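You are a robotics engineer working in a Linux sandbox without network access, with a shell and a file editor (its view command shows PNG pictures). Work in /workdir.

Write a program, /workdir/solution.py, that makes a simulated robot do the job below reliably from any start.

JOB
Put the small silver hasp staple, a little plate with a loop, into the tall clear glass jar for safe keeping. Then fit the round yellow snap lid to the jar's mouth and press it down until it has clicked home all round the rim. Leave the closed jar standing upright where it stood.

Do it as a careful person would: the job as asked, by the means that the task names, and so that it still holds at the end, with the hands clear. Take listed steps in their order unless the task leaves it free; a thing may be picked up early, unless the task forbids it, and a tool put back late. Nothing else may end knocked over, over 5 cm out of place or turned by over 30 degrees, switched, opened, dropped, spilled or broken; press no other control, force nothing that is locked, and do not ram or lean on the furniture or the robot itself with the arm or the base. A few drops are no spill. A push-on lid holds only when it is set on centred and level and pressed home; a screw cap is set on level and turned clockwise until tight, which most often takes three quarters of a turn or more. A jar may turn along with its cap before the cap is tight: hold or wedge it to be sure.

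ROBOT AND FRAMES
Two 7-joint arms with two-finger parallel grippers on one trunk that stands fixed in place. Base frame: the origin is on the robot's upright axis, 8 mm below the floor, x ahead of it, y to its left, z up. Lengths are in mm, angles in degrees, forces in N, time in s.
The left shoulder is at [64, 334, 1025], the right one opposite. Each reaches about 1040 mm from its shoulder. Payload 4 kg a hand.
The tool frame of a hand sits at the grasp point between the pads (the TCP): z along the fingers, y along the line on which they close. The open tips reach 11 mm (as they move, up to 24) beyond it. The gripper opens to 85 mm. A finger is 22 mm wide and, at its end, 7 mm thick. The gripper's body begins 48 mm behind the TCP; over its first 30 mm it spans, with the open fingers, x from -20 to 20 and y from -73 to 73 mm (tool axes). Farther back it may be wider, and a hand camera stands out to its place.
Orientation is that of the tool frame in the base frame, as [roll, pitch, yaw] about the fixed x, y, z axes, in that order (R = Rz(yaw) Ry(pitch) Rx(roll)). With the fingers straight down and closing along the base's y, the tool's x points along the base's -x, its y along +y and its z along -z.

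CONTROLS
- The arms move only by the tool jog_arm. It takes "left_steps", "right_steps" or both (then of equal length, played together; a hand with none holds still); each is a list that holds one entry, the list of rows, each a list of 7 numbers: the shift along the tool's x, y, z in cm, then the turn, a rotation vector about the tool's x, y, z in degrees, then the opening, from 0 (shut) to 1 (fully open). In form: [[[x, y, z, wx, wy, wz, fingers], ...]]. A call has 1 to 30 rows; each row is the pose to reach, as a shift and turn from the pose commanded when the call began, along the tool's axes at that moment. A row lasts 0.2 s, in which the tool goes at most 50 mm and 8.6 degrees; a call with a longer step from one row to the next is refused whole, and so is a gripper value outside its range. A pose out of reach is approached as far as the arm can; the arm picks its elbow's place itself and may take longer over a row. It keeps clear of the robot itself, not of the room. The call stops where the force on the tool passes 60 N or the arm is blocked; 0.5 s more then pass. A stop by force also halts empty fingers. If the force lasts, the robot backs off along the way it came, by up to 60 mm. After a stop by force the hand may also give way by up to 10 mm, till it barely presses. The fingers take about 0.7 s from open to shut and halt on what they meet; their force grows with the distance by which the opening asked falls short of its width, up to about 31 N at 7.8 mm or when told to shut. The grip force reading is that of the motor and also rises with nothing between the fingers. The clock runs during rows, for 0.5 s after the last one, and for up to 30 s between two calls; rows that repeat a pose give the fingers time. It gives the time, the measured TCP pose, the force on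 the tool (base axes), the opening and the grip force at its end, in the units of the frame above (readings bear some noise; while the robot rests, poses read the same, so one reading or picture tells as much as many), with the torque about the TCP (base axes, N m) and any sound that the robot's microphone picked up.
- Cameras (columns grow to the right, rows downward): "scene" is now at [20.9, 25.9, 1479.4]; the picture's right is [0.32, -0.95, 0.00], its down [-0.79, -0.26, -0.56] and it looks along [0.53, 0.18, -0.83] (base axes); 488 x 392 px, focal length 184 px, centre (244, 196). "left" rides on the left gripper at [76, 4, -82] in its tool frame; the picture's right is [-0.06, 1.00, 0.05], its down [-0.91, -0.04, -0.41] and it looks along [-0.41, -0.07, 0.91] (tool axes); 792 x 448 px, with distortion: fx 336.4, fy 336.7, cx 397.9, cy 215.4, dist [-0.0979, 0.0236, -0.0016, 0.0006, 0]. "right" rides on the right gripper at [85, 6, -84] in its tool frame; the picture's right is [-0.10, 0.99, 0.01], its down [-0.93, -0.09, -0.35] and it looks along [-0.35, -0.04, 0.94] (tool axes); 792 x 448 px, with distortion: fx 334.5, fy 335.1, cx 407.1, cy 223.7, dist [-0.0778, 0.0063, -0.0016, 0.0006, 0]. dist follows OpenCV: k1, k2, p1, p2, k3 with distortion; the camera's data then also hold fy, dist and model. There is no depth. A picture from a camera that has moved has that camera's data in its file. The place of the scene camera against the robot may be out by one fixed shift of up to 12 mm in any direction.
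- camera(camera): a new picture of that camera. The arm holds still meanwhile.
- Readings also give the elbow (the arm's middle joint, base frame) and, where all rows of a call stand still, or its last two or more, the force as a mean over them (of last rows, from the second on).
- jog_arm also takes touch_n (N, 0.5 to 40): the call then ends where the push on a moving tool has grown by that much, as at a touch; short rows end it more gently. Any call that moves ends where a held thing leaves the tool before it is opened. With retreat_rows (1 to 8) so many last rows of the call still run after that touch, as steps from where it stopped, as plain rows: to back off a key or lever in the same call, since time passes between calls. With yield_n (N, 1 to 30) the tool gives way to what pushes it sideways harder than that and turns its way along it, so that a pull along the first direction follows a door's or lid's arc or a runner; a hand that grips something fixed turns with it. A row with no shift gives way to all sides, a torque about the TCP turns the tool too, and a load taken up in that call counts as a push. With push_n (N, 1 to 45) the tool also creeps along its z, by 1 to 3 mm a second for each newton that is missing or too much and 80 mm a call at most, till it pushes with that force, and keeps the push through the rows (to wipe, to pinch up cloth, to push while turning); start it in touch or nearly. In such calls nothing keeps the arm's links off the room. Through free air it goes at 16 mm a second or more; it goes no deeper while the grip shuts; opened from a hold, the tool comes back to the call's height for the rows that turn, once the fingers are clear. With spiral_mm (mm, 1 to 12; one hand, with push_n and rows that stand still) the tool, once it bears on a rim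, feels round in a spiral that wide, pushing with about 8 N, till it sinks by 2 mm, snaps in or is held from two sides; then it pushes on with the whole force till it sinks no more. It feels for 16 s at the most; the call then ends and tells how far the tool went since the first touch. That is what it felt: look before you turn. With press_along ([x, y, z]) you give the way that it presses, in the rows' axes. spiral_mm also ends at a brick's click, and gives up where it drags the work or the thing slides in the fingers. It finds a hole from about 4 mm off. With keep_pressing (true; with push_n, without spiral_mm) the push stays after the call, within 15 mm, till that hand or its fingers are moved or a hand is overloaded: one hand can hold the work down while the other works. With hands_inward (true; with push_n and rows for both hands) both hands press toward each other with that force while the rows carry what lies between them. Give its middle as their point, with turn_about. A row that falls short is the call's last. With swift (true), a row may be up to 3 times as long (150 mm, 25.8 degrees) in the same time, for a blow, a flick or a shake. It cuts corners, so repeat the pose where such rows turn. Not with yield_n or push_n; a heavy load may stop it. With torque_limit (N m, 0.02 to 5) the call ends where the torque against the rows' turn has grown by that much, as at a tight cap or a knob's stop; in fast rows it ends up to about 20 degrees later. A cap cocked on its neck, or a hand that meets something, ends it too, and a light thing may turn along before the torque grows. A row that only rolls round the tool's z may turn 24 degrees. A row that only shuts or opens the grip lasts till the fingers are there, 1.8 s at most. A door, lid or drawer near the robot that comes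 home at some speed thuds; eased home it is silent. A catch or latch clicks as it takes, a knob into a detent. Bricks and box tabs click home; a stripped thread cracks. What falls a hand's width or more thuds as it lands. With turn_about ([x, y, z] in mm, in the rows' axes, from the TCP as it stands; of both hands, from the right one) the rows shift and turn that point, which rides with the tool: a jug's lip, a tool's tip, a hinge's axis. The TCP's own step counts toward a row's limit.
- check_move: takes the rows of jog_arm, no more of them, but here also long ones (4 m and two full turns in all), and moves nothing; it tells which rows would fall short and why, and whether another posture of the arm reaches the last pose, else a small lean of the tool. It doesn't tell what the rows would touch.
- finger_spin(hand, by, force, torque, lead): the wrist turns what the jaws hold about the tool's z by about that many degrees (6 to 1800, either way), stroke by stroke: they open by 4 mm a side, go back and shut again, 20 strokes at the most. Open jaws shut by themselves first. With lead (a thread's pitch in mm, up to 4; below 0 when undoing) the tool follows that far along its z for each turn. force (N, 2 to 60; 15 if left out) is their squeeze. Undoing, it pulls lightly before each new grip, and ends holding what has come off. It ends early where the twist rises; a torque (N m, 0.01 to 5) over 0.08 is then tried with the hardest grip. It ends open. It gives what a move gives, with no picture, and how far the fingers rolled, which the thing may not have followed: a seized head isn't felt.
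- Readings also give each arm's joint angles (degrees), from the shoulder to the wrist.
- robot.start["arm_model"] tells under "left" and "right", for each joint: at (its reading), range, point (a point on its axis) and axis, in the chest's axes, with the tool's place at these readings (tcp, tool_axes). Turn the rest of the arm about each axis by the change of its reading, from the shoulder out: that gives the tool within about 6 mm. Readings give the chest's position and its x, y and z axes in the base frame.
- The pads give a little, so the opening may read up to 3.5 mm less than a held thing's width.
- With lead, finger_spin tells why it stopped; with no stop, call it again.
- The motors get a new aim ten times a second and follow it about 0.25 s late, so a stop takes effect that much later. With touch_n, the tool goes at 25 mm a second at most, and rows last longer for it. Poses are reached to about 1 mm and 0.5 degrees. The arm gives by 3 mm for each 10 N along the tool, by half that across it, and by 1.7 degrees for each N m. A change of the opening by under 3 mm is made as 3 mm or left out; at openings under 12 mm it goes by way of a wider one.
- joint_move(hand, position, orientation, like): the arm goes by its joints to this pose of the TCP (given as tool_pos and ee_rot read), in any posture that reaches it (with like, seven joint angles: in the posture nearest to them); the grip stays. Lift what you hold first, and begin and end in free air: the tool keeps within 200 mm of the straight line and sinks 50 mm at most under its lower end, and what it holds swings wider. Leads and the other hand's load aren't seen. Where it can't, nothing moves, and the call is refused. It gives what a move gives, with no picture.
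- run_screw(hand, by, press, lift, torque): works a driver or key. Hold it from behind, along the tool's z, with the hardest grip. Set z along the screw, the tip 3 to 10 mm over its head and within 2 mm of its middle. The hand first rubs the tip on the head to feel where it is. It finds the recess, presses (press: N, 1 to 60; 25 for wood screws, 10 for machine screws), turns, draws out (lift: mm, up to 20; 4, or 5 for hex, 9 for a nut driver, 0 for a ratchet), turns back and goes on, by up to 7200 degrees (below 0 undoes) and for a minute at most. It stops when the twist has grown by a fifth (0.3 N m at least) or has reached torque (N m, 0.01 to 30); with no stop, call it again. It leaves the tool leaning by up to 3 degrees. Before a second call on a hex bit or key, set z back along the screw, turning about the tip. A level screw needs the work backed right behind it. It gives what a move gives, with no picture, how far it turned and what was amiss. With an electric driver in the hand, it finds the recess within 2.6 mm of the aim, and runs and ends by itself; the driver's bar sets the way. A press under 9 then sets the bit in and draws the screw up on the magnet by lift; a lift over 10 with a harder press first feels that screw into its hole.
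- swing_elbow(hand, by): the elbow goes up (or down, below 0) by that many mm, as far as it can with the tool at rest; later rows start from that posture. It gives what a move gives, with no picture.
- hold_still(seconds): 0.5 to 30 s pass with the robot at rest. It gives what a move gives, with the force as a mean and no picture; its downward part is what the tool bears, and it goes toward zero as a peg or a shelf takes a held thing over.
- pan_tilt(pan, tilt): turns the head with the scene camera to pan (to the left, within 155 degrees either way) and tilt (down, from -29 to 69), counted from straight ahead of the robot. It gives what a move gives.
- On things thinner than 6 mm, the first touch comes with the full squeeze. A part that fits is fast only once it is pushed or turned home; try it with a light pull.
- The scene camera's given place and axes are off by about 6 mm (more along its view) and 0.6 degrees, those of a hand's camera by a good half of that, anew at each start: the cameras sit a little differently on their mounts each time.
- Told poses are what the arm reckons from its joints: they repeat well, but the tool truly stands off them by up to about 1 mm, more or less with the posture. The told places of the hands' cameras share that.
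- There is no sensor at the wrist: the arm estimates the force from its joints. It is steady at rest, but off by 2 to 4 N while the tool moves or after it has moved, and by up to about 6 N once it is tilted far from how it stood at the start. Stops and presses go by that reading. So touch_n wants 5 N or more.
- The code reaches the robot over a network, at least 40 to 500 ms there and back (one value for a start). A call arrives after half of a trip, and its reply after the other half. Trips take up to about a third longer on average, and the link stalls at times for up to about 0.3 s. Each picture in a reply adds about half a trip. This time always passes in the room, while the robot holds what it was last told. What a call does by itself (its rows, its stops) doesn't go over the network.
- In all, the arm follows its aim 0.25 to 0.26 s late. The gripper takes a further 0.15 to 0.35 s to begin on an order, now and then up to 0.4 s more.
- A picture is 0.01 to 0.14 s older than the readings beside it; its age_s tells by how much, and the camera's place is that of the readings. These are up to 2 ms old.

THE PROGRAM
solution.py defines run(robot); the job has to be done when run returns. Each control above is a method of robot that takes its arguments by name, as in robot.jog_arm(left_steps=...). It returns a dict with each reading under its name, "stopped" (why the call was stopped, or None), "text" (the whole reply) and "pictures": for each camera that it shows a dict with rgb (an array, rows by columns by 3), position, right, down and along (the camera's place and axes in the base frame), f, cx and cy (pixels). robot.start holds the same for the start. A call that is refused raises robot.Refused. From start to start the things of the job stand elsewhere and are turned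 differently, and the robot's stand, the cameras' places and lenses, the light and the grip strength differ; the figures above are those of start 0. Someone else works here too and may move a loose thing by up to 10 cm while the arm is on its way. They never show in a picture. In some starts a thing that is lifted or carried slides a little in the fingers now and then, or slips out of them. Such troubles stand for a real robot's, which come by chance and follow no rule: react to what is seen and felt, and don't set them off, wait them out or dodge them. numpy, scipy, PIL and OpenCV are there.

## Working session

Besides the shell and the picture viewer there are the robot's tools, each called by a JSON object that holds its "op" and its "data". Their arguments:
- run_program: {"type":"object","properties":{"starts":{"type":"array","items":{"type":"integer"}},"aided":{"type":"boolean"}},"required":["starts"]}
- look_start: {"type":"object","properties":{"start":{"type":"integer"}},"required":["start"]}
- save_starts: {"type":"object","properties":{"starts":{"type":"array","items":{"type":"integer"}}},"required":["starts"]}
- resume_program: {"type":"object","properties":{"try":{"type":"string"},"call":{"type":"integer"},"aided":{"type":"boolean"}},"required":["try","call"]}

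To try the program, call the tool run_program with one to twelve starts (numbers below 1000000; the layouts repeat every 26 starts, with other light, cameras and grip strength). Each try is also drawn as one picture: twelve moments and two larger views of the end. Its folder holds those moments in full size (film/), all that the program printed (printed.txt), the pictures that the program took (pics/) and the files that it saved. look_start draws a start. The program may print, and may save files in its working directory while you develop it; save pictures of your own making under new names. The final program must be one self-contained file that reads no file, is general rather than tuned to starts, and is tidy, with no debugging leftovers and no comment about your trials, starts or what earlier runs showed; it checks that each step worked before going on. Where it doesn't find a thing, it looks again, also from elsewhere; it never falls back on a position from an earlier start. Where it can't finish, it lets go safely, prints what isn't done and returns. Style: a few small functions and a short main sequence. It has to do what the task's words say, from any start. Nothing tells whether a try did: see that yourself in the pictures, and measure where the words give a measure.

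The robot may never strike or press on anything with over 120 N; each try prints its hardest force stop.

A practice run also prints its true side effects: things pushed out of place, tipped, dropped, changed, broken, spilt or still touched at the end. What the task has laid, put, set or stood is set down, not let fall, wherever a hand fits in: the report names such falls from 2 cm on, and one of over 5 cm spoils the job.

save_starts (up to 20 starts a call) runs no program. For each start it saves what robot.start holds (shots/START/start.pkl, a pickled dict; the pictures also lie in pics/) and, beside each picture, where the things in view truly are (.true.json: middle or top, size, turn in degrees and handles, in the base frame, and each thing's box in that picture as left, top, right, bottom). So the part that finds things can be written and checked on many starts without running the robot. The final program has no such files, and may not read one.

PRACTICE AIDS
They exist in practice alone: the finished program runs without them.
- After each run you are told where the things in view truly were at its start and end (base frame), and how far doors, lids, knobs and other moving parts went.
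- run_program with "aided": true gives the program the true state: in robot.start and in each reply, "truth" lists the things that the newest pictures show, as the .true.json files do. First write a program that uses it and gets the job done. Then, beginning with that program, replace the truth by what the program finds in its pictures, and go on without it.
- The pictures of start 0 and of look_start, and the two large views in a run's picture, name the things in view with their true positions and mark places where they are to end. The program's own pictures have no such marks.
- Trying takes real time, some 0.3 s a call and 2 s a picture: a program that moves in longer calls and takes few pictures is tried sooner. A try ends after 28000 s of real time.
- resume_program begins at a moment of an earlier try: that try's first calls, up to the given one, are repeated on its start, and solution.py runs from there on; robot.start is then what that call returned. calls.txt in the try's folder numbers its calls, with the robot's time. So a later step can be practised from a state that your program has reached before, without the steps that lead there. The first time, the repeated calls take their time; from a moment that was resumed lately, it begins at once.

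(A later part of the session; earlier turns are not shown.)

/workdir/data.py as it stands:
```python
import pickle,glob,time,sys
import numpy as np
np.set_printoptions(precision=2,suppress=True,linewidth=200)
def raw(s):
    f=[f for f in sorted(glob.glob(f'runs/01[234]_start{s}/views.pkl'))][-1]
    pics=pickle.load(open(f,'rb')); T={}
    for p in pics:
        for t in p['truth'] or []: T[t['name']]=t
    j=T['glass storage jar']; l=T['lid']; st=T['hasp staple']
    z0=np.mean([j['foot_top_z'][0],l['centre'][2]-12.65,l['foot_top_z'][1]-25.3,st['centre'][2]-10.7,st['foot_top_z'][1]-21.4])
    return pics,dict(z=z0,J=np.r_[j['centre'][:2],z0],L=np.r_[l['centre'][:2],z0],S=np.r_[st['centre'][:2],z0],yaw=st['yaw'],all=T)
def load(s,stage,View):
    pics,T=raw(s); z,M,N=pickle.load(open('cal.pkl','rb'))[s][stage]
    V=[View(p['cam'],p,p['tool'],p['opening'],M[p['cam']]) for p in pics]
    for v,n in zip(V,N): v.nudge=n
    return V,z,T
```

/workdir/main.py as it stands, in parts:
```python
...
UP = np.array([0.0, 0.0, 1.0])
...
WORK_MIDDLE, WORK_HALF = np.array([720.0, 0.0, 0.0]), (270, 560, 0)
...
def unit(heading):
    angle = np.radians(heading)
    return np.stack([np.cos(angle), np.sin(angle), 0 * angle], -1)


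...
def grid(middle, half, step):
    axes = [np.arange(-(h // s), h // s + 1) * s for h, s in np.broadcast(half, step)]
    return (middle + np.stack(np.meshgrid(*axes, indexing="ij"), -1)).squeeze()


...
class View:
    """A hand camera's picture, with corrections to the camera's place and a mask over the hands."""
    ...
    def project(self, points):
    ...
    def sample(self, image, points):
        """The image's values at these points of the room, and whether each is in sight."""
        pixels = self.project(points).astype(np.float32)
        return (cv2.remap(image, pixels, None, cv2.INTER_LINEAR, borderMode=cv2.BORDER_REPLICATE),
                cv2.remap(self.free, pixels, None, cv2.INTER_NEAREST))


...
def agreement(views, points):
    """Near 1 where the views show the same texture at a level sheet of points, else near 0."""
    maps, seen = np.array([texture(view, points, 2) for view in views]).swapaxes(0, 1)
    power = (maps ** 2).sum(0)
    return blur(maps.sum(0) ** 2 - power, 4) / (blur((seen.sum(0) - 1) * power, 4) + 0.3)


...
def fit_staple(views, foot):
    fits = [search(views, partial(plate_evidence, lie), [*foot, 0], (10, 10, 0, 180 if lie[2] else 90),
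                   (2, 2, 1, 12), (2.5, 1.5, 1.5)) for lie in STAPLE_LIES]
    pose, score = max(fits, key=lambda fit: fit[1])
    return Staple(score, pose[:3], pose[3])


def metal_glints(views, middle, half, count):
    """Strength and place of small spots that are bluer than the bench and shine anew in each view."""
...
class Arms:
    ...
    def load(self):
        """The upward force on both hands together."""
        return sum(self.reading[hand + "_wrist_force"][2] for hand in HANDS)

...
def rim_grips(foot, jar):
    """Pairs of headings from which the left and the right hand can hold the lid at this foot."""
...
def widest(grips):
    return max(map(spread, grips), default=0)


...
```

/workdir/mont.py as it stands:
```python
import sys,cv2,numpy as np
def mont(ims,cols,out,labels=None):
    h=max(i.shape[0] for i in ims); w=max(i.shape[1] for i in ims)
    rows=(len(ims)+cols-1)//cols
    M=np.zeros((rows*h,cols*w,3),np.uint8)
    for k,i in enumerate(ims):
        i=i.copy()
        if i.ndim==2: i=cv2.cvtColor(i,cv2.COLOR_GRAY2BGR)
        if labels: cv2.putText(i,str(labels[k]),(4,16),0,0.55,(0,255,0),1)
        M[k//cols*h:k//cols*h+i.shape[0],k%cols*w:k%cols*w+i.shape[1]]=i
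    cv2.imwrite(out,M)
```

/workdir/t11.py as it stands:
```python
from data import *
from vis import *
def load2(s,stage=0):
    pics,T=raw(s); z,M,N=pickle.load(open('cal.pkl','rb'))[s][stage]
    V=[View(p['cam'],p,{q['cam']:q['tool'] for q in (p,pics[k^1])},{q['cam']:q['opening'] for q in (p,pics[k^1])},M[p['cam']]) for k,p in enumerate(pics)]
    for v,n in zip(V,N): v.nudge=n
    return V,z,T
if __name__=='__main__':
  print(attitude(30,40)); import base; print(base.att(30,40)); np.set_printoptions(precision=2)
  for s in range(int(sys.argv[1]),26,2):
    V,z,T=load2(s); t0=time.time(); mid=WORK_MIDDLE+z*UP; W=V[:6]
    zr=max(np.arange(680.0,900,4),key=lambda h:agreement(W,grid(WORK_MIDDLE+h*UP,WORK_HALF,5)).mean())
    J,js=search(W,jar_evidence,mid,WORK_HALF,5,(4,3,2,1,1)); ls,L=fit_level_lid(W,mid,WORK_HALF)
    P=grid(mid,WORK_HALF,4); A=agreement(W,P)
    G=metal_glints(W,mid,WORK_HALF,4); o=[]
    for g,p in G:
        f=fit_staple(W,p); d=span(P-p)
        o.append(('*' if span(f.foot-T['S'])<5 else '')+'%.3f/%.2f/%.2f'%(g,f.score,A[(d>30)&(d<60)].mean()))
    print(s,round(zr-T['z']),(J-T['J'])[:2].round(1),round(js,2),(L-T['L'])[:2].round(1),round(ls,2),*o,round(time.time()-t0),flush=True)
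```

```bash
cd /workdir; cut -c1-200 runs/015_start1/log.txt | grep -v '   pic'; grep -v '^      [lr] \|   pic' runs/015_start13/log.txt | cut -c1-200 | head -70
```

```text
14.0 survey {} True  
      l [ 519.8  310.9 1089.8] err [-0.2  0.9 -0.2] hd -5 F [1.5, 0.5, -0.2] op 85.2 [ 39 -10  34 129  27   8 -22]
      r [ 520.1 -229.4 1090.1] err [0.1 0.6 0.1] hd 10 F [0.9, 0.3, -1.2] op 85.2 [-35  -7 -44 126 -32   8  28]
      TRUTH hasp staple [777.0, 283.0, 785.0] 0 75.0
      TRUTH glass storage jar [737.0, -33.0, 856.0] 0 -55.0
      TRUTH lid [719.0, -252.0, 787.0] 0 -96.0
18.6 survey {} True  
      l [ 610.5  112.  1071.5] err [0.5 2.  1.5] hd 20 F [0.0, 1.3, 0.9] op 85.2 [ 36  23  -4  88  47  55 -82]
      r [ 679.6 -369.5 1050.4] err [-0.4  0.5  0.4] hd 70 F [0.2, -0.4, -2.7] op 85.2 [-31  46  -5  62 -54  85 109]
25.0 survey {} True  
      l [ 680.3  450.8 1051. ] err [0.3 0.8 1. ] hd -70 F [1.5, -1.1, -0.3] op 85.2 [-54  76 -95  47  27  86  71]
      r [ 609.7  -19.6 1069.7] err [-0.3  0.4 -0.3] hd -20 F [0.9, -0.1, -2.5] op 85.2 [ 84  52  84  76 -29  58 -34]
   calibrate survey 772.0155934089369
   calibrate survey 772.0997497326839
   search jar_evidence survey [735.94 -32.5  772.1 ] [] 0.73
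   search lid_evidence fit_level_lid/survey [ 718.12 -251.25  772.1 ] [0. 0.] 0.61
   search lid_evidence fit_level_lid/survey [775.94 -36.25 927.6 ] [0. 0.] 0.06
   metal_glints find_staple/stow_staple [15.57  7.36  7.21  7.01  6.9   6.26]
   fit_staple find_staple/stow_staple Staple(score=np.float32(0.70437056), foot=array([776.5, 282. , 772.1]), yaw=np.float64(75.0))
   fit_staple find_staple/stow_staple Staple(score=np.float32(0.38861135), foot=array([979.5, 302.5, 772.1]), yaw=np.float64(75.0))
   fit_staple find_staple/stow_staple Staple(score=np.float32(0.18649028), foot=array([ 685. , -301. ,  772.1]), yaw=np.float64(-18.0))
   fit_staple find_staple/stow_staple Staple(score=np.float32(0.22843377), foot=array([ 701. , -190.5,  772.1]), yaw=np.float64(-63.0))
   fit_staple find_staple/stow_staple Staple(score=np.float32(0.21724008), foot=array([958. , 135. , 772.1]), yaw=np.float64(9.0))
   fit_staple find_staple/stow_staple Staple(score=np.float32(0.36752194), foot=array([ 980. , -553. ,  772.1]), yaw=np.float64(45.0))
   plan_reach pick_staple/stow_staple ('left', -15, array([ 0.42, -0.  , -0.91]))
34.4 pick_staple/stow_staple {'jaws': 50} True  
      l [ 771.1  284.8 1012.3] err [1.1 1.  0.7] hd -15 F [2.1, 1.1, 0.0] op 50.4 [-20  50 -54  57  42  63  -9]
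      r [ 479.8 -429.8 1120.5] err [-0.2  0.2  0.5] hd 0 F [0.7, -1.6, -1.9] op 50.4 [140  12 176 124 -52  36  71]
   check_jar [0.56 0.56]
42.0 pick_staple/stow_staple {'step': 10, 'touch_n': 10} True  
      l [770.9 284.1 847. ] err [0.9 0.3 0.4] hd -15 F [1.3, 1.6, 1.6] op 50.4 [-20  58 -45  72  49  42 -17]
   fit_staple pick_staple/stow_staple Staple(score=np.float32(0.8667826), foot=array([777. , 282.5, 772.1]), yaw=np.float64(75.0))
44.1 pick_staple/stow_staple {'step': 10, 'touch_n': 8} True  
      l [771.  284.7 817.3] err [0.5 0.4 0.7] hd -15 F [2.8, 0.6, 1.6] op 50.4 [-20  60 -44  73  52  39 -19]
47.7 pick_staple/stow_staple {'step': 2, 'touch_n': 6} False stopped in row 14 (left hand): the force on the tool changed by as much as was asked; the commanded pose now lies on the row's line, as far
      l [771.6 284.8 797.8] err [ 1.1  0.5 19.2] hd -15 F [0.0, 2.1, 1.3] op 50.4 [-19  62 -42  74  52  36 -20]
48.5 pick_staple/stow_staple {} True  
      l [771.3 285.8 803.7] err [-0.3  1.  -0.1] hd -15 F [0.9, -0.2, -0.6] op 50.4 [-19  61 -42  74  52  37 -20]
50.6 pick_staple/stow_staple {'jaws': 0, 'rest': 2} True  
      l [771.4 284.6 803.8] err [-0.2 -0.2  0. ] hd -15 F [0.7, 0.5, -0.1] op 1.9 [-19  61 -42  74  52  37 -20]
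54.2 rise/pick_staple/stow_staple {'step': 20} True  
      l [ 770.6  285.2 1013.8] err [-1.   0.4 -0.6] hd -15 F [1.5, 0.6, 0.2] op 1.9 [-20  49 -52  57  40  63  -8]
58.3 lower_into_jar/stow_staple {'step': 20} True  
      l [ 744.   -34.4 1010.9] err [ 0.8  2.  -0.7] hd -29 F [0.5, 1.2, 0.0] op 1.9 [ 16  58 -49  36  46  72 -15]
      r [ 479.9 -429.  1120.7] err [-0.1  1.   0.7] hd 0 F [1.8, -2.4, -1.9] op 50.4 [140  12 176 124 -52  36  71]
      TRUTH hasp staple [748.0, -38.0, 992.0] 0 62.0
   check_jar [0. 0.]
63.5 lower_into_jar/stow_staple {'step': 5, 'touch_n': 7} True  
      l [743.1 -35.7 927.6] err [-0.1  0.7 -0. ] hd -29 F [2.1, 0.8, 1.7] op 1.9 [ 13  60 -46  48  47  60 -20]
65.5 lower_into_jar/stow_staple {'jaws': 15.9, 'rest': 4} True  ['heard: thud']
      l [743.1 -35.7 927.7] err [-0.1  0.7  0.1] hd -29 F [2.0, 0.9, 1.9] op 16.1 [ 13  60 -46  48  47  60 -20]
67.3 rise/lower_into_jar/stow_staple {'step': 20} True  
      l [ 743.2  -36.2 1014.8] err [0.  0.2 0.4] hd -29 F [2.2, 1.0, 0.5] op 16.1 [ 16  58 -49  36  46  72 -14]
69.0 lower_into_jar/stow_staple {'jaws': 85} True  
      l [ 743.4  -35.9 1015.1] err [0.2 0.5 0.7] hd -29 F [2.0, 1.3, 0.4] op 85.2 [ 16  58 -49  36  46  72 -14]
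      r [ 479.9 -429.2 1120.6] err [-0.1  0.8  0.6] hd 0 F [1.9, -2.1, -1.2] op 85.2 [140  12 176 124 -52  36  71]
69.8  {'jaws': 85} True  
      l [ 743.4  -35.9 1015. ] err [0.2 0.5 0.6] hd -29 F [2.0, 1.3, 0.4] op 85.2 [ 16  58 -49  36  46  72 -14]
      r [ 479.9 -429.2 1120.6] err [-0.1  0.8  0.6] hd 0 F [1.9, -2.0, -1.3] op 85.2 [140  12 176 124 -52  36  71]
74.4 survey {} True  
      l [ 519.   310.5 1089.7] err [-1.   0.5 -0.3] hd -5 F [0.4, 1.3, -0.2] op 85.2 [-121   10 -125  127   37    8  -30]
      r [ 520.2 -228.9 1090.1] err [0.2 1.1 0.1] hd 10 F [2.8, -1.0, -1.7] op 85.2 [132  13 132 128 -64  16  62]
      TRUTH hasp staple [748.0, -39.0, 790.0] 0 62.0
78.5 survey {} True  
      l [ 609.5  111.5 1069.5] err [-0.5  1.5 -0.5] hd 20 F [-0.8, 1.6, 0.0] op 85.2 [-123  -26 -149   87   26   46  -66]
      r [ 679.9 -370.3 1050.6] err [-0.1 -0.3  0.6] hd 70 F [3.9, -1.1, -2.5] op 85.2 [133 -50 144  64 -32  76 100]
89.3 survey {} False  
      l [ 664.6  383.  1052.6] err [-15.4 -67.    2.6] hd -70 F [1.0, 1.5, 0.5] op 85.2 [-175  -57  -99   80 -105  117  112]
      r [ 623.1  -78.7 1066.6] err [ 13.1 -58.7  -3.4] hd -20 F [1.2, -1.3, -2.0] op 85.2 [175 -31 119  95  77  60 -90]
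   calibrate survey 774.2235719357824
   calibrate survey 774.0634324475456
   search jar_evidence survey [736.56 -32.81 774.06] [] 0.73
   search lid_evidence fit_level_lid/survey [ 718.75 -251.25  774.06] [0. 0.] 0.64
   search lid_evidence fit_level_lid/survey [775.31 -25.94 929.56] [0. 0.] 0.07
   plan_carry close_jar (array([-63,  90]), array([-63,  90]))
96.5 take_lid/close_jar {'jaws': 60} True  
      l [ 685.8 -187.2 1004.3] err [ 0.  -0.6  1.1] hd -63 F [1.2, 1.2, 0.0] op 60.4 [-126  -63 -105   56 -100   73   67]
      r [ 718.6 -323.7 1004.2] err [-0.1  0.2  1. ] hd 90 F [1.3, -1.7, -3.2] op 60.4 [150 -77  76  25  50 105  80]
   check_jar [0.48 0.74]
   search lid_evidence fit_level_lid/take_lid/close_jar [ 718.12 -253.12  774.06] [0. 0.] 0.76
106.6 take_lid/close_jar {'step': 8, 'touch_n': 10} True  
      l [ 685.8 -190.   800.9] err [ 0.6 -1.6  1.7] hd -63 F [1.8, -1.5, 1.6] op 60.4 [-125  -78 -112   65 -116   64   85]
      r [ 718.1 -325.4  799.8] err [-0.   0.3  0.6] hd 90 F [4.3, -1.4, -1.5] op 60.0 [144 -95  80  42  55  89  85]
   search lid_evidence fit_near_lid/take_lid/close_jar [ 718.38 -253.12  773.56] [0. 0.] 0.71
108.7 take_lid/close_jar {'step': 4} True  
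      l [ 690.6 -199.1  800.1] err [ 0.2 -0.9  1.9] hd -63 F [1.8, -1.0, 1.3] op 60.4 [-125  -79 -112   62 -116   63   83]
      r [ 718.1 -314.2  798.7] err [-0.3  0.5  0.5] hd 90 F [1.6, -2.1, -2.9] op 60.4 [144 -95  80  43  56  88  83]
110.9 carry_lid/take_lid/close_jar {'step': 4, 'rest': 1, 'give': 40} True  
      l [ 694.8 -201.7  798. ] err [ 0.9 10.1 -0.2] hd -63 F [-8.5, 17.5, 1.6] op 52.4 [-126  -79 -112   60 -115   63   81]
      r [ 720.9 -317.7  800.1] err [  5.6 -16.6   1.9] hd 90 F [11.0, -17.6, -3.0] op 60.0 [143 -94  81  45  56  86  81]
   felt_lid carry_lid/take_lid/close_jar [ 723.46 -258.2   774.06]
115.5 carry_lid/close_jar {'step': 15, 'rest': 1, 'give': 40} True  
      l [ 696.  -203.2  988.7] err [2.1 8.6 0.5] hd -63 F [-8.3, 16.5, -0.2] op 59.2 [-127  -66 -106   51 -100   72   64]
      r [ 720.  -315.1  988.4] err [  4.7 -14.    0.2] hd 90 F [11.3, -19.1, -4.4] op 60.0 [148 -79  77  34  50  99  75]
   felt_lid carry_lid/close_jar [ 722.78 -256.13  964.07]
117.3 carry_lid/close_jar {'step': 15, 'rest': 1, 'give': 40} True  
      l [ 701.6 -128.8  988.9] err [1.6 9.5 0.7] hd -63 F [-5.9, 14.4, 0.8] op 60.4 [-129  -63 -106   61 -101   76   75]
      r [ 726.2 -240.4  988. ] err [  4.8 -12.8  -0.2] hd 90 F [10.5, -16.2, -3.9] op 60.0 [152 -79  77  39  50  93  69]
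   felt_lid carry_lid/close_jar [ 728.52 -181.2   964.09]
119.2 carry_lid/close_jar {'step': 15, 'rest': 1, 'give': 40} True  
      l [708.2 -54.8 988.6] err [ 2.2 10.1  0.4] hd -63 F [-4.0, 13.7, 0.5] op 60.4 [-133  -61 -105   68 -102   81   84]
      r [ 732.8 -166.2  987.9] err [  5.3 -12.   -0.3] hd 90 F [7.8, -16.8, -3.2] op 60.0 [157 -78  78  40  50  88  64]
   felt_lid carry_lid/close_jar [ 735.05 -107.08  963.91]
121.1 carry_lid/close_jar {'step': 15, 'rest': 1, 'give': 40} True  
      l [713.8  18.5 988.8] err [ 1.7 10.   0.6] hd -63 F [-3.0, 11.4, 0.7] op 60.0 [-139  -60 -105   72 -101   86   91]
      r [738.8 -93.2 987.5] err [  5.3 -12.4  -0.7] hd 90 F [6.5, -15.6, -5.7] op 60.0 [164 -78  80  38  51  85  61]
   felt_lid carry_lid/close_jar [740.9  -34.01 963.78]
123.0 carry_lid/set_lid_on/close_jar {'step': 5, 'rest': 1, 'give': 40} True  
      l [713.7  18.5 968.4] err [ 1.6 10.   1.2] hd -63 F [-2.2, 13.0, 1.7] op 60.0 [-139  -61 -106   73 -102   85   93]
      r [738.9 -92.8 966.7] err [  5.4 -12.   -0.5] hd 90 F [8.7, -14.6, -4.4] op 60.0 [163 -80  80  41  52  83  61]
   felt_lid carry_lid/set_lid_on/close_jar [740.85 -33.8  943.18]
124.1 carry_lid/set_lid_on/close_jar {'step': 5, 'rest': 1, 'give': 40} True  
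      l [709.2  19.5 967.5] err [ 1.4 10.   1. ] hd -63 F [-0.9, 14.4, 1.6] op 60.0 [-138  -61 -106   75 -102   85   94]
      r [734.9 -92.2 966.3] err [  5.7 -12.4  -1.4] hd 90 F [6.2, -16.7, -4.0] op 60.0 [163 -80  80  43  52  82  60]
   felt_lid carry_lid/set_lid_on/close_jar [736.66 -32.97 942.53]
125.1 carry_lid/set_lid_on/close_jar {'step': 5, 'rest': 1, 'give': 40} True  
      l [709.1  19.5 967.6] err [1.4 9.8 1. ] hd -63 F [-1.1, 14.6, 1.5] op 60.0 [-138  -61 -106   74 -102   85   94]
      r [734.6 -91.9 967.4] err [  5.5 -12.3  -1.3] hd 90 F [6.5, -16.8, -3.9] op 60.0 [163 -80  80  43  52  82  60]
   felt_lid carry_lid/set_lid_on/close_jar [736.42 -32.84 943.13]
127.8 carry_lid/set_lid_on/close_jar {'step': 2, 'rest': 1, 'give': 40} True  
      l [709.3  19.6 954.2] err [1.6 9.9 4.1] hd -63 F [-3.1, 13.7, 5.2] op 60.0 [-138  -62 -106   76 -104   84   96]
      r [735.  -92.1 955.3] err [  5.9 -12.5   3.1] hd 90 F [7.9, -14.7, -0.5] op 60.0 [162 -81  80  44  52  81  60]
   felt_lid carry_lid/set_lid_on/close_jar [736.7  -32.9  930.49]
      TRUTH lid [737.0, -33.0, 943.0] 0 -88.0
   search lid_evidence fit_near_lid/set_lid_on/close_jar [736.45 -33.15 928.99] [ 0.78 -0.78] 0.7
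130.6 release_lid/close_jar {'step': 4} False stopped in row 6 (left hand): the held thing left the tool; the commanded pose is now the measured one 
      l [704.7  24.  954.4] err [ 0.8 -6.3  0.2] hd -63 F [2.4, 0.8, 1.1] op 61.2 [-139  -62 -107   77 -104   86   97]
      r [732.9 -98.1 954.9] err [-2.1  6.  -0.4] hd 90 F [1.2, -1.8, -3.0] op 61.2 [162 -81  80  42  51  83  63]
131.7 release_lid/close_jar {'step': 4} True  
      l [704.2  30.5 953.9] err [ 0.3  0.2 -0.3] hd -63 F [2.9, -0.2, 0.3] op 61.2 [-139  -61 -107   77 -104   86   98]
      r [ 734.8 -103.7  954.8] err [-0.2  0.4 -0.5] hd 90 F [0.9, -2.2, -3.2] op 61.2 [162 -81  80  41  51  84  64]
133.0 rise {'step': 20} True  
      l [ 703.6   30.5 1014.3] err [-0.3  0.2  0.2] hd -63 F [0.9, 0.7, -0.2] op 61.2 [-139  -57 -104   72  -99   89   91]
      r [ 734.5 -104.1 1014.2] err [-0.5  0.   0.1] hd 90 F [2.0, -2.2, -5.9] op 61.2 [165 -76  79  34  50  89  64]
134.4  {'jaws': 85} True  
      l [ 703.7   30.5 1014.3] err [-0.2  0.2  0.2] hd -63 F [0.9, 0.7, -0.2] op 85.2 [-139  -57 -104   72 -100   89   91]
      r [ 734.5 -104.2 1014.3] err [-0.5 -0.1  0.2] hd 90 F [2.0, -2.1, -5.9] op 85.2 [165 -76  79  34  50  89  64]
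17.1 survey {} True  
      TRUTH hasp staple [872.0, 35.0, 791.0] 0 -174.0
      TRUTH glass storage jar [763.0, -179.0, 862.0] 0 -79.0
      TRUTH lid [771.0, -333.0, 793.0] 0 -66.0
21.0 survey {} True  
26.4 survey {} True  
   calibrate survey 779.6191165248664
   calibrate survey 779.6271723407327
   search jar_evidence survey [ 761.56 -178.75  779.63] [] 0.61
   search lid_evidence fit_level_lid/survey [ 768.75 -333.12  779.63] [0. 0.] 0.65
   search lid_evidence fit_level_lid/survey [ 729.06 -213.12  935.13] [0. 0.] 0.06
   metal_glints find_staple/stow_staple [13.52  9.29  4.75  4.46  4.03  3.99]
   fit_staple find_staple/stow_staple Staple(score=np.float32(0.590144), foot=array([871.  ,  34.5 , 779.63]), yaw=np.float64(9.0))
   fit_staple find_staple/stow_staple Staple(score=np.float32(0.3681244), foot=array([980.5 , 250.  , 779.63]), yaw=np.float64(36.0))
   fit_staple find_staple/stow_staple Staple(score=np.float32(0.09415414), foot=array([963.  , 368.  , 779.63]), yaw=np.float64(-90.0))
   fit_staple find_staple/stow_staple Staple(score=np.float32(0.15581898), foot=array([966.5 , 471.  , 779.63]), yaw=np.float64(0.0))
   fit_staple find_staple/stow_staple Staple(score=np.float32(0.22349194), foot=array([758.5 ,  90.5 , 779.63]), yaw=np.float64(27.0))
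   fit_staple find_staple/stow_staple Staple(score=np.float32(0.27897626), foot=array([965.  , 127.5 , 779.63]), yaw=np.float64(42.0))
   plan_reach pick_staple/stow_staple ('left', -55, array([ 0.71,  0.  , -0.71]))
35.8 pick_staple/stow_staple {'jaws': 50} True  
   check_jar [0.81 1.  ]
43.3 pick_staple/stow_staple {'step': 10, 'touch_n': 10} True  
      TRUTH hasp staple [865.0, -56.0, 791.0] 0 -160.0
   fit_staple pick_staple/stow_staple Staple(score=np.float32(0.15760943), foot=array([860.5 ,  43.  , 779.63]), yaw=np.float64(-114.0))
46.2 rise {'step': 20} True  
47.9  {'jaws': 85} True  
52.1 survey {} True  
56.9 survey {} True  
62.5 survey {} False  
   calibrate survey 778.5560675846746
   calibrate survey 778.5900142026791
   search jar_evidence survey [ 762.19 -178.44  778.59] [] 0.62
   search lid_evidence fit_level_lid/survey [ 770.62 -332.5   778.59] [0. 0.] 0.55
   search lid_evidence fit_level_lid/survey [ 735.94 -184.06  934.09] [0. 0.] 0.08
   metal_glints find_staple/stow_staple [14.31  8.13  5.79  5.61  5.19  4.51]
   fit_staple find_staple/stow_staple Staple(score=np.float32(0.61368954), foot=array([864.5 , -55.5 , 778.59]), yaw=np.float64(18.0))
   fit_staple find_staple/stow_staple Staple(score=np.float32(0.140047), foot=array([945.  , 341.  , 778.59]), yaw=np.float64(-24.0))
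   fit_staple find_staple/stow_staple Staple(score=np.float32(0.11262412), foot=array([482.5 , 316.5 , 778.59]), yaw=np.float64(-6.0))
   fit_staple find_staple/stow_staple Staple(score=np.float32(0.39253962), foot=array([979.5 , 252.  , 778.59]), yaw=np.float64(33.0))
   fit_staple find_staple/stow_staple Staple(score=np.float32(0.3776896), foot=array([1011.5 ,  157.  ,  778.59]), yaw=np.float64(54.0))
   fit_staple find_staple/stow_staple Staple(score=np.float32(0.1667893), foot=array([1024.  ,  216.5 ,  778.59]), yaw=np.float64(3.0))
   plan_reach pick_staple/stow_staple ('left', -50, array([ 0.71,  0.  , -0.71]))
72.4 pick_staple/stow_staple {'jaws': 50} True  
   check_jar [0.31 0.46]
79.8 pick_staple/stow_staple {'step': 10, 'touch_n': 10} True  
   fit_staple pick_staple/stow_staple Staple(score=np.float32(0.5872703), foot=array([864.5 , -56.  , 778.59]), yaw=np.float64(21.0))
82.0 pick_staple/stow_staple {'step': 10, 'touch_n': 8} True  
85.2 pick_staple/stow_staple {'step': 2, 'touch_n': 6} False stopped in row 13 (left hand): the force on the tool changed by as much as was asked; the commanded pose now lies on the row's line, as far
86.1 pick_staple/stow_staple {} True  
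88.3 pick_staple/stow_staple {'jaws': 0, 'rest': 2} True  
91.3 rise/pick_staple/stow_staple {'step': 20} True  
94.0 lower_into_jar/stow_staple {'step': 20} True  
      TRUTH hasp staple [774.0, -188.0, 991.0] 2 -126.0
   check_jar [0. 0.]
98.2 lower_into_jar/stow_staple {'step': 5, 'touch_n': 7} True  
100.4 lower_into_jar/stow_staple {'jaws': 16.2, 'rest': 4} True  ['heard: thud']
102.2 rise/lower_into_jar/stow_staple {'step': 20} True  
105.0 lower_into_jar/stow_staple {'jaws': 85} True  
105.9  {'jaws': 85} True  
110.1 survey {} True  
      TRUTH hasp staple [774.0, -187.0, 796.0] 0 -126.0
114.8 survey {} True  
120.3 survey {} False  
   calibrate survey 780.7152304677337
   calibrate survey 780.5576953161466
   search jar_evidence survey [ 762.19 -178.75  780.56] [] 0.6
   search lid_evidence fit_level_lid/survey [ 770.62 -333.75  780.56] [0. 0.] 0.52
   search lid_evidence fit_level_lid/survey [ 764.69 -171.25  936.06] [0. 0.] 0.03
124.4  {'jaws': 85} True  
127.9 survey {} True  
```

```bash
cd /workdir && cat > dv.py <<'E'
import pickle,glob,time,sys
from main import *
from mont import mont
np.set_printoptions(precision=2,suppress=True,linewidth=220)
def views(d):
    P=pickle.load(open(f'runs/{d}/views.pkl','rb')); V=[]
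    for p in P:
        pic=dict(p['picture']); pic['rgb']=cv2.imdecode(pic['rgb'],1)
        v=View(p['hand'],pic,p['poses'],p['jaws'],p['mount']); v.nudge=p['nudge']; v.p=p; V.append(v)
    return V
def show(V,cols=3,k=0.66,marks=None):
    ims=[]
    for v in V:
        im=v.picture['rgb'][...,::-1].copy()
        if marks is not None:
            for u in v.project(np.array(marks)): cv2.circle(im,u.round().astype(int).tolist(),1,(0,0,255),-1)
        ims.append(cv2.resize(im,None,fx=k,fy=k,interpolation=cv2.INTER_AREA))
    mont(ims,cols,'tmp/a.png')
E
cat > t12.py <<'E'
from dv import *
V=views('015_start13'); W=V[17:23]; p=V[23].p; z=p['bench']; J=p['jar']; L=np.array([771,-333,z])
P=grid(WORK_MIDDLE+z*UP,WORK_HALF,4); H=cv2.convexHull(P[agreement(W,P)>.75][:,:2].astype(np.float32))
t=time.time()
for dx in range(40,-181,-20):
    print(L[0]+dx,' '.join('%3d/%3d'%(widest(rim_grips(L+[dx,dy,0],J)),cv2.pointPolygonTest(H,(L+[dx,dy,0])[:2].tolist(),True)) for dy in range(120,-81,-20)))
print(time.time()-t)
E
python3 t12.py
```

```text
811.0   0/150   0/146   0/142   0/137   0/133   0/129   0/125   0/120   0/116   0/112   0/108
791.0   0/130   0/126   0/122   0/118   0/114   0/109   0/105   0/101   0/ 97   0/ 92   0/ 88
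771.0   0/110   0/107   0/103   0/ 98   0/ 94   0/ 90   0/ 86   0/ 81   0/ 77   0/ 73   0/ 69
751.0   0/ 90   0/ 87   0/ 83   0/ 79   0/ 75   0/ 70   0/ 66   0/ 62   0/ 58   0/ 53   0/ 49
731.0   0/ 70   0/ 68   0/ 64   0/ 59   0/ 55 123/ 51 123/ 47 132/ 42 126/ 38   0/ 34   0/ 30
711.0 132/ 50 129/ 48 129/ 44 132/ 40 135/ 36 135/ 31 138/ 27 144/ 23 141/ 19   0/ 14   0/ 10
691.0 159/ 30 150/ 29 150/ 24 153/ 20 150/ 16 150/ 12 150/  7 156/  3 156/  0 147/ -4   0/ -9
671.0 168/ 10 168/  9 168/  5 168/  1 165/ -3 165/ -7 165/-11 168/-15 165/-20 156/-24 150/-28
651.0 168/ -9 168/ -9 168/-14 168/-18 168/-22 168/-26 168/-31 168/-35 168/-39 168/-43 159/-48
631.0 168/-29 168/-29 168/-33 168/-37 168/-42 168/-46 168/-50 168/-54 168/-59 168/-63 168/-67
611.0 168/-49 168/-49 168/-53 168/-57 168/-61 168/-65 168/-70 168/-74 168/-78 168/-82 168/-87
591.0 168/-69 168/-69 168/-72 168/-76 168/-81 168/-85 168/-89 168/-93 168/-98 168/-102 168/-106
0.8639719486236572
```

```bash
cd /workdir && cat > t10.py <<'E'
from t11 import *
from mont import mont
ims=[]
for s in range(26):
    V,z,T=load2(s); V=V[:6]
    P=grid(WORK_MIDDLE+z*UP,WORK_HALF,4); F=agreement(V,P)
    c,w=zip(*(v.sample(v.colour,P) for v in V)); c=np.array(c); w=np.array(w)[...,None]
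    im=np.clip(np.exp((c*w).sum(0)/(w.sum(0)+1e-6))-12,0,255).astype(np.uint8)[...,::-1].copy()
    for th,col in ((.5,(0,0,255)),(.75,(0,255,0))):
        lab=ndimage.label(F>th)[0]; m=lab==np.bincount(lab[lab>0]).argmax()
        cv2.polylines(im,[cv2.convexHull(np.argwhere(m)[:,::-1].astype(np.int32))],True,col)
    ims+=[cv2.resize(im[::-1,::-1],None,fx=1.35,fy=1.35)]
mont(ims,5,'tmp/a.png',list(range(26)))
E
python3 t10.py
```

```text
(no output)
```

View /workdir/tmp/a.png

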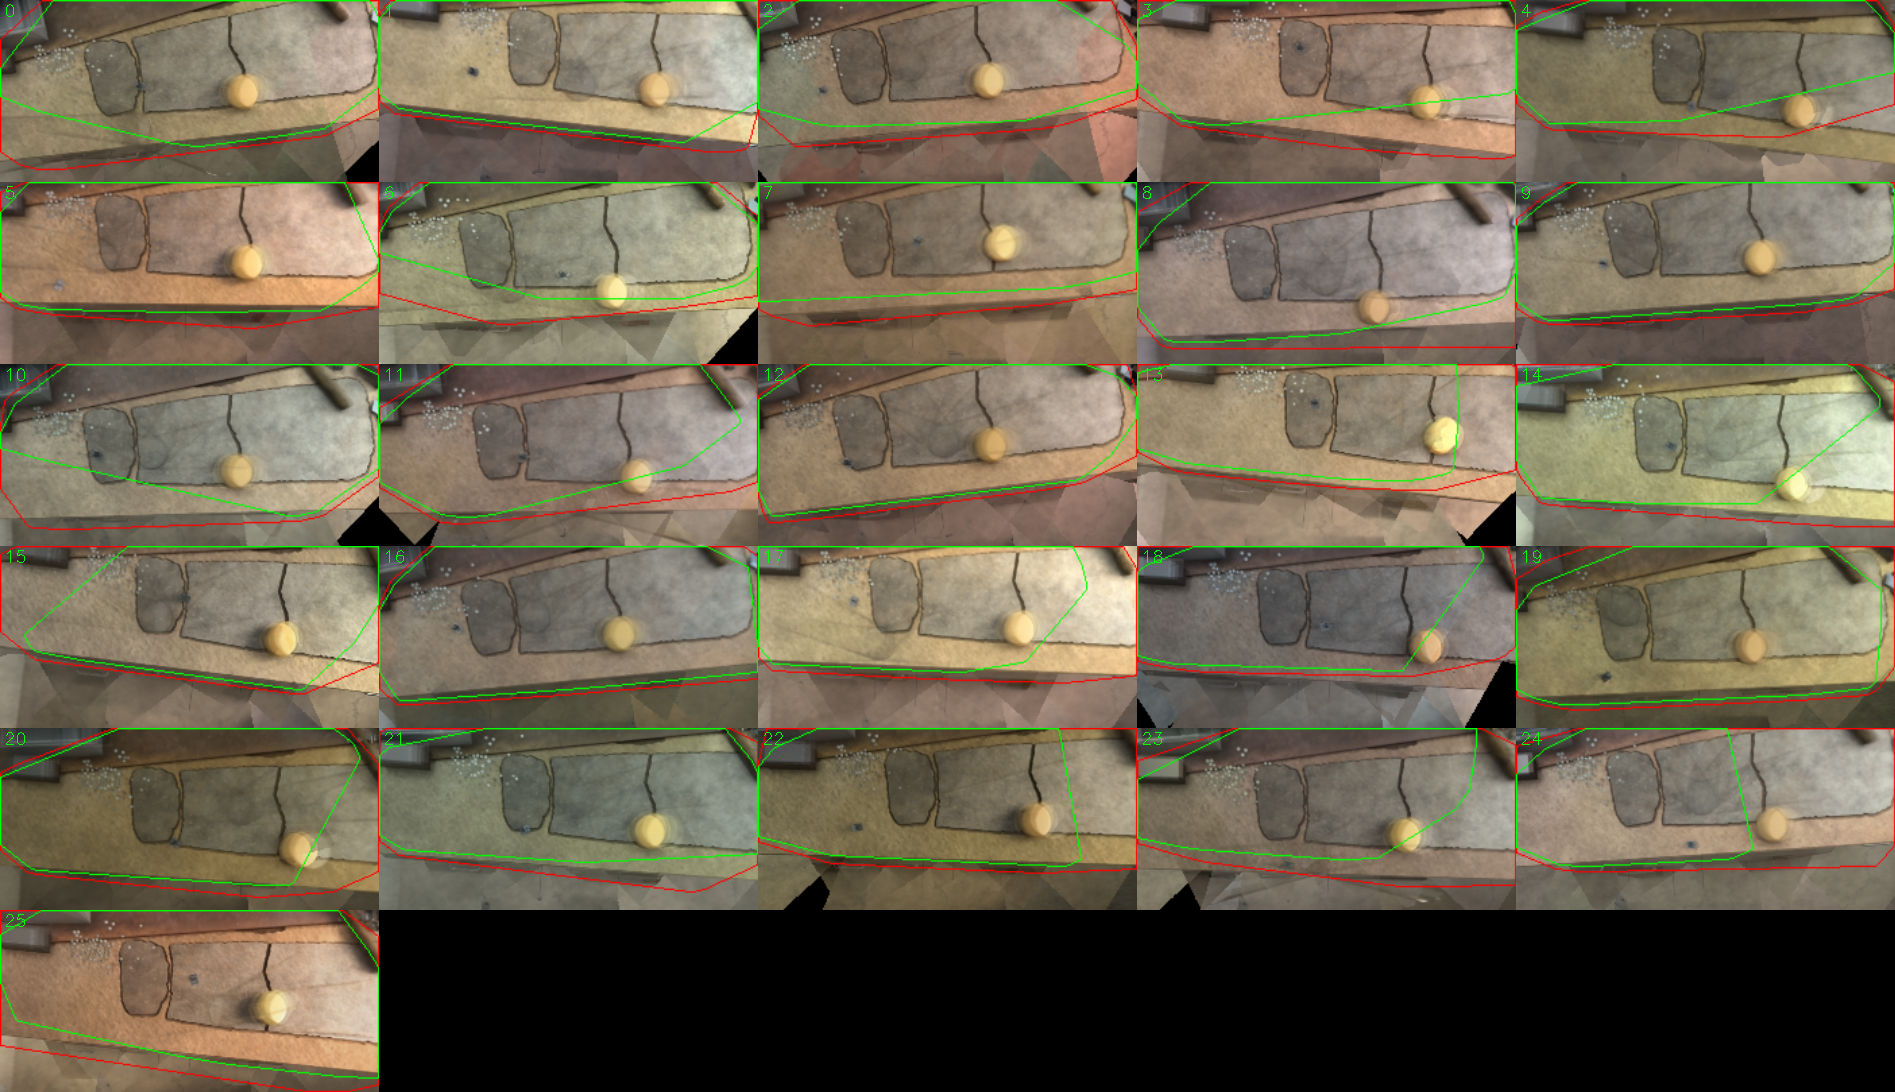

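```bash
cd /workdir && cat > t10.py <<'E'
from t11 import *
from mont import mont
ims=[]
for s in range(26):
    V,z,T=load2(s); V=V[:6]
    P=grid(WORK_MIDDLE+z*UP,WORK_HALF,4); F=agreement(V,P)-.4
    c,w=zip(*(v.sample(v.colour,P) for v in V)); c=np.array(c); w=np.array(w)[...,None]
    im=np.clip(np.exp((c*w).sum(0)/(w.sum(0)+1e-6))-12,0,255).astype(np.uint8)[...,::-1].copy()
    t=time.time(); a,d=max(product(range(-30,31,2),range(400,800,5)),key=lambda e:F[P@unit(e[0])>e[1]].sum())
    im[abs(P@unit(a)-d)<2]=(0,0,255); print(s,a,d,[round(T[k]@unit(a)-d) for k in 'JLS'],round(time.time()-t,1))
    ims+=[cv2.resize(im[::-1,::-1],None,fx=1.35,fy=1.35)]
mont(ims,5,'tmp/a.png',list(range(26)))
E
python3 t10.py
```

```text
0 6 550 [70, 143, 195] 0.2
1 -6 590 [146, 151, 153] 0.2
2 2 620 [179, 120, 112] 0.2
3 -8 570 [139, 147, 259] 0.2
4 -6 595 [149, 88, 70] 0.2
5 0 600 [165, 145, 83] 0.2
6 0 640 [40, 22, 75] 0.2
7 4 625 [92, 162, 192] 0.2
8 2 520 [179, 92, 147] 0.2
9 4 595 [191, 149, 171] 0.2
10 4 525 [206, 133, 212] 0.2
11 2 605 [-15, 39, 111] 0.2
12 8 585 [168, 133, 146] 0.2
13 -2 650 [119, 132, 220] 0.2
14 -4 550 [200, 98, 187] 0.2
15 -4 610 [156, 115, 221] 0.2
16 4 555 [228, 156, 210] 0.2
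17 -2 605 [85, 141, 210] 0.2
18 2 625 [124, 49, 126] 0.2
19 2 530 [276, 152, 81] 0.2
20 -4 535 [223, 113, 110] 0.2
21 -4 590 [179, 103, 87] 0.2
22 -4 595 [247, 132, 80] 0.2
23 -8 565 [28, 128, -2] 0.2
24 2 590 [189, 99, 53] 0.2
25 -10 545 [150, 182, 229] 0.2
```

View /workdir/tmp/a.png

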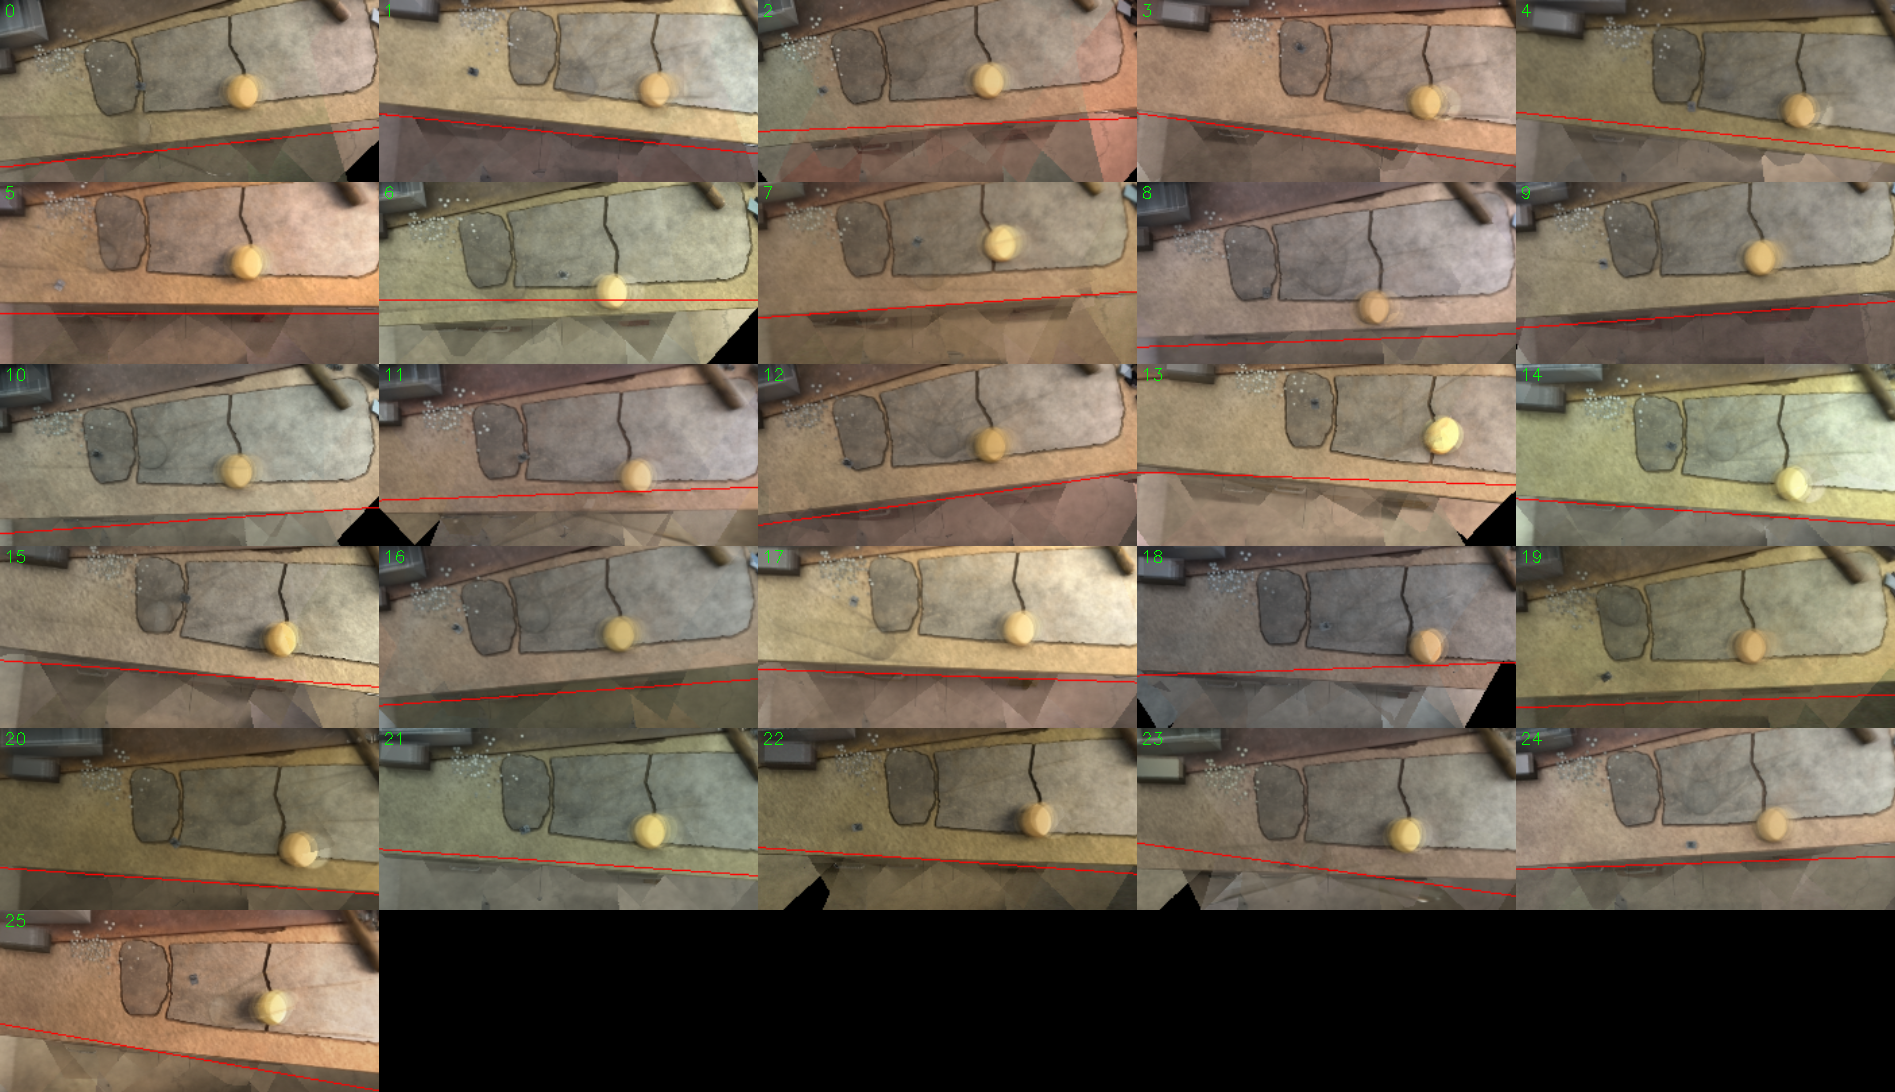

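```bash
cd /workdir && grep -h "row's line" runs/015_start1/log.txt; cat > t12.py <<'E'
from dv import *
ims=[]
for d,a in (('015_start1',9),('015_start13',17),('015_start13',23)):
    V=views(d); W=V[a:a+6]; p=V[a+6].p; z=p['bench']; J=p['jar']; print([v.p['who'] for v in W],p['truth']['hasp staple'])
    for g,s in metal_glints(W,WORK_MIDDLE+z*UP,WORK_HALF,6):
        print(round(g,3),s,fit_staple(W,s),fit_staple(W,s+5*UP).score)
    for v in W:
        u=v.project(J+8*UP); ims.append(cv2.resize(cv2.getRectSubPix(v.picture['rgb'][...,::-1].copy(),(100,100),tuple(map(float,u))),None,fx=3,fy=3))
mont(ims,6,'tmp/a.png')
E
python3 t12.py
```

```text
47.7 pick_staple/stow_staple {'step': 2, 'touch_n': 6} False stopped in row 14 (left hand): the force on the tool changed by as much as was asked; the commanded pose now lies on the row's line, as far along as the tool got 
['survey', 'survey', 'survey', 'survey', 'survey', 'survey'] ([748.0, -39.0, 790.0], 0, 62.0)
0.087 [752.   -36.   774.06] Staple(score=np.float32(0.3748746), foot=array([749.5 , -38.5 , 774.06]), yaw=np.float64(63.0)) 0.52775544
0.084 [962.   520.   774.06] Staple(score=np.float32(0.22330388), foot=array([952.  , 510.5 , 774.06]), yaw=np.float64(-18.0)) 0.23635435
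0.076 [990.   306.   774.06] Staple(score=np.float32(0.38126886), foot=array([980.5 , 303.  , 774.06]), yaw=np.float64(78.0)) 0.26682872
0.074 [ 690.   -302.    774.06] Staple(score=np.float32(0.199361), foot=array([ 692.  , -304.5 ,  774.06]), yaw=np.float64(-162.0)) 0.198179
0.07 [962.   134.   774.06] Staple(score=np.float32(0.21361497), foot=array([958.5 , 134.  , 774.06]), yaw=np.float64(9.0)) 0.15236907
0.069 [ 702.   -200.    774.06] Staple(score=np.float32(0.23751365), foot=array([ 699.  , -188.  ,  774.06]), yaw=np.float64(-48.0)) 0.23991331
['survey', 'survey', 'survey', 'survey', 'survey', 'survey'] ([774.0, -187.0, 796.0], 0, -126.0)
0.104 [990.   252.   780.56] Staple(score=np.float32(0.3525326), foot=array([978.5 , 252.5 , 780.56]), yaw=np.float64(36.0)) 0.22620682
0.092 [ 776.   -184.    780.56] Staple(score=np.float32(0.3514001), foot=array([ 775.  , -185.5 ,  780.56]), yaw=np.float64(54.0)) 0.43721858
0.077 [954.   354.   780.56] Staple(score=np.float32(0.13641761), foot=array([943.  , 341.  , 780.56]), yaw=np.float64(-27.0)) 0.1822402
0.047 [742.   -18.   780.56] Staple(score=np.float32(0.21757206), foot=array([747.5 , -24.5 , 780.56]), yaw=np.float64(-9.0)) 0.14247495
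0.044 [974.   130.   780.56] Staple(score=np.float32(0.28655726), foot=array([964.  , 129.5 , 780.56]), yaw=np.float64(39.0)) 0.1829285
0.042 [754.    94.   780.56] Staple(score=np.float32(0.19765408), foot=array([758.5 ,  92.  , 780.56]), yaw=np.float64(27.0)) 0.1518034
['survey', 'survey', 'survey', 'survey', 'survey', 'survey'] ([774.0, -187.0, 796.0], 0, -126.0)
0.104 [990.   252.   780.23] Staple(score=np.float32(0.36726624), foot=array([978.5 , 252.5 , 780.23]), yaw=np.float64(39.0)) 0.2256945
0.096 [ 776.   -184.    780.23] Staple(score=np.float32(0.34105796), foot=array([ 775.  , -185.5 ,  780.23]), yaw=np.float64(54.0)) 0.43685707
0.078 [954.   356.   780.23] Staple(score=np.float32(0.13313599), foot=array([946.  , 345.  , 780.23]), yaw=np.float64(132.0)) 0.17733285
0.046 [742.   -18.   780.23] Staple(score=np.float32(0.21822032), foot=array([747.5 , -24.5 , 780.23]), yaw=np.float64(-9.0)) 0.13961898
0.042 [754.    94.   780.23] Staple(score=np.float32(0.20211554), foot=array([757.5 ,  91.  , 780.23]), yaw=np.float64(30.0)) 0.15008831
0.041 [974.   130.   780.23] Staple(score=np.float32(0.28483465), foot=array([964.  , 129.5 , 780.23]), yaw=np.float64(42.0)) 0.18035008
```

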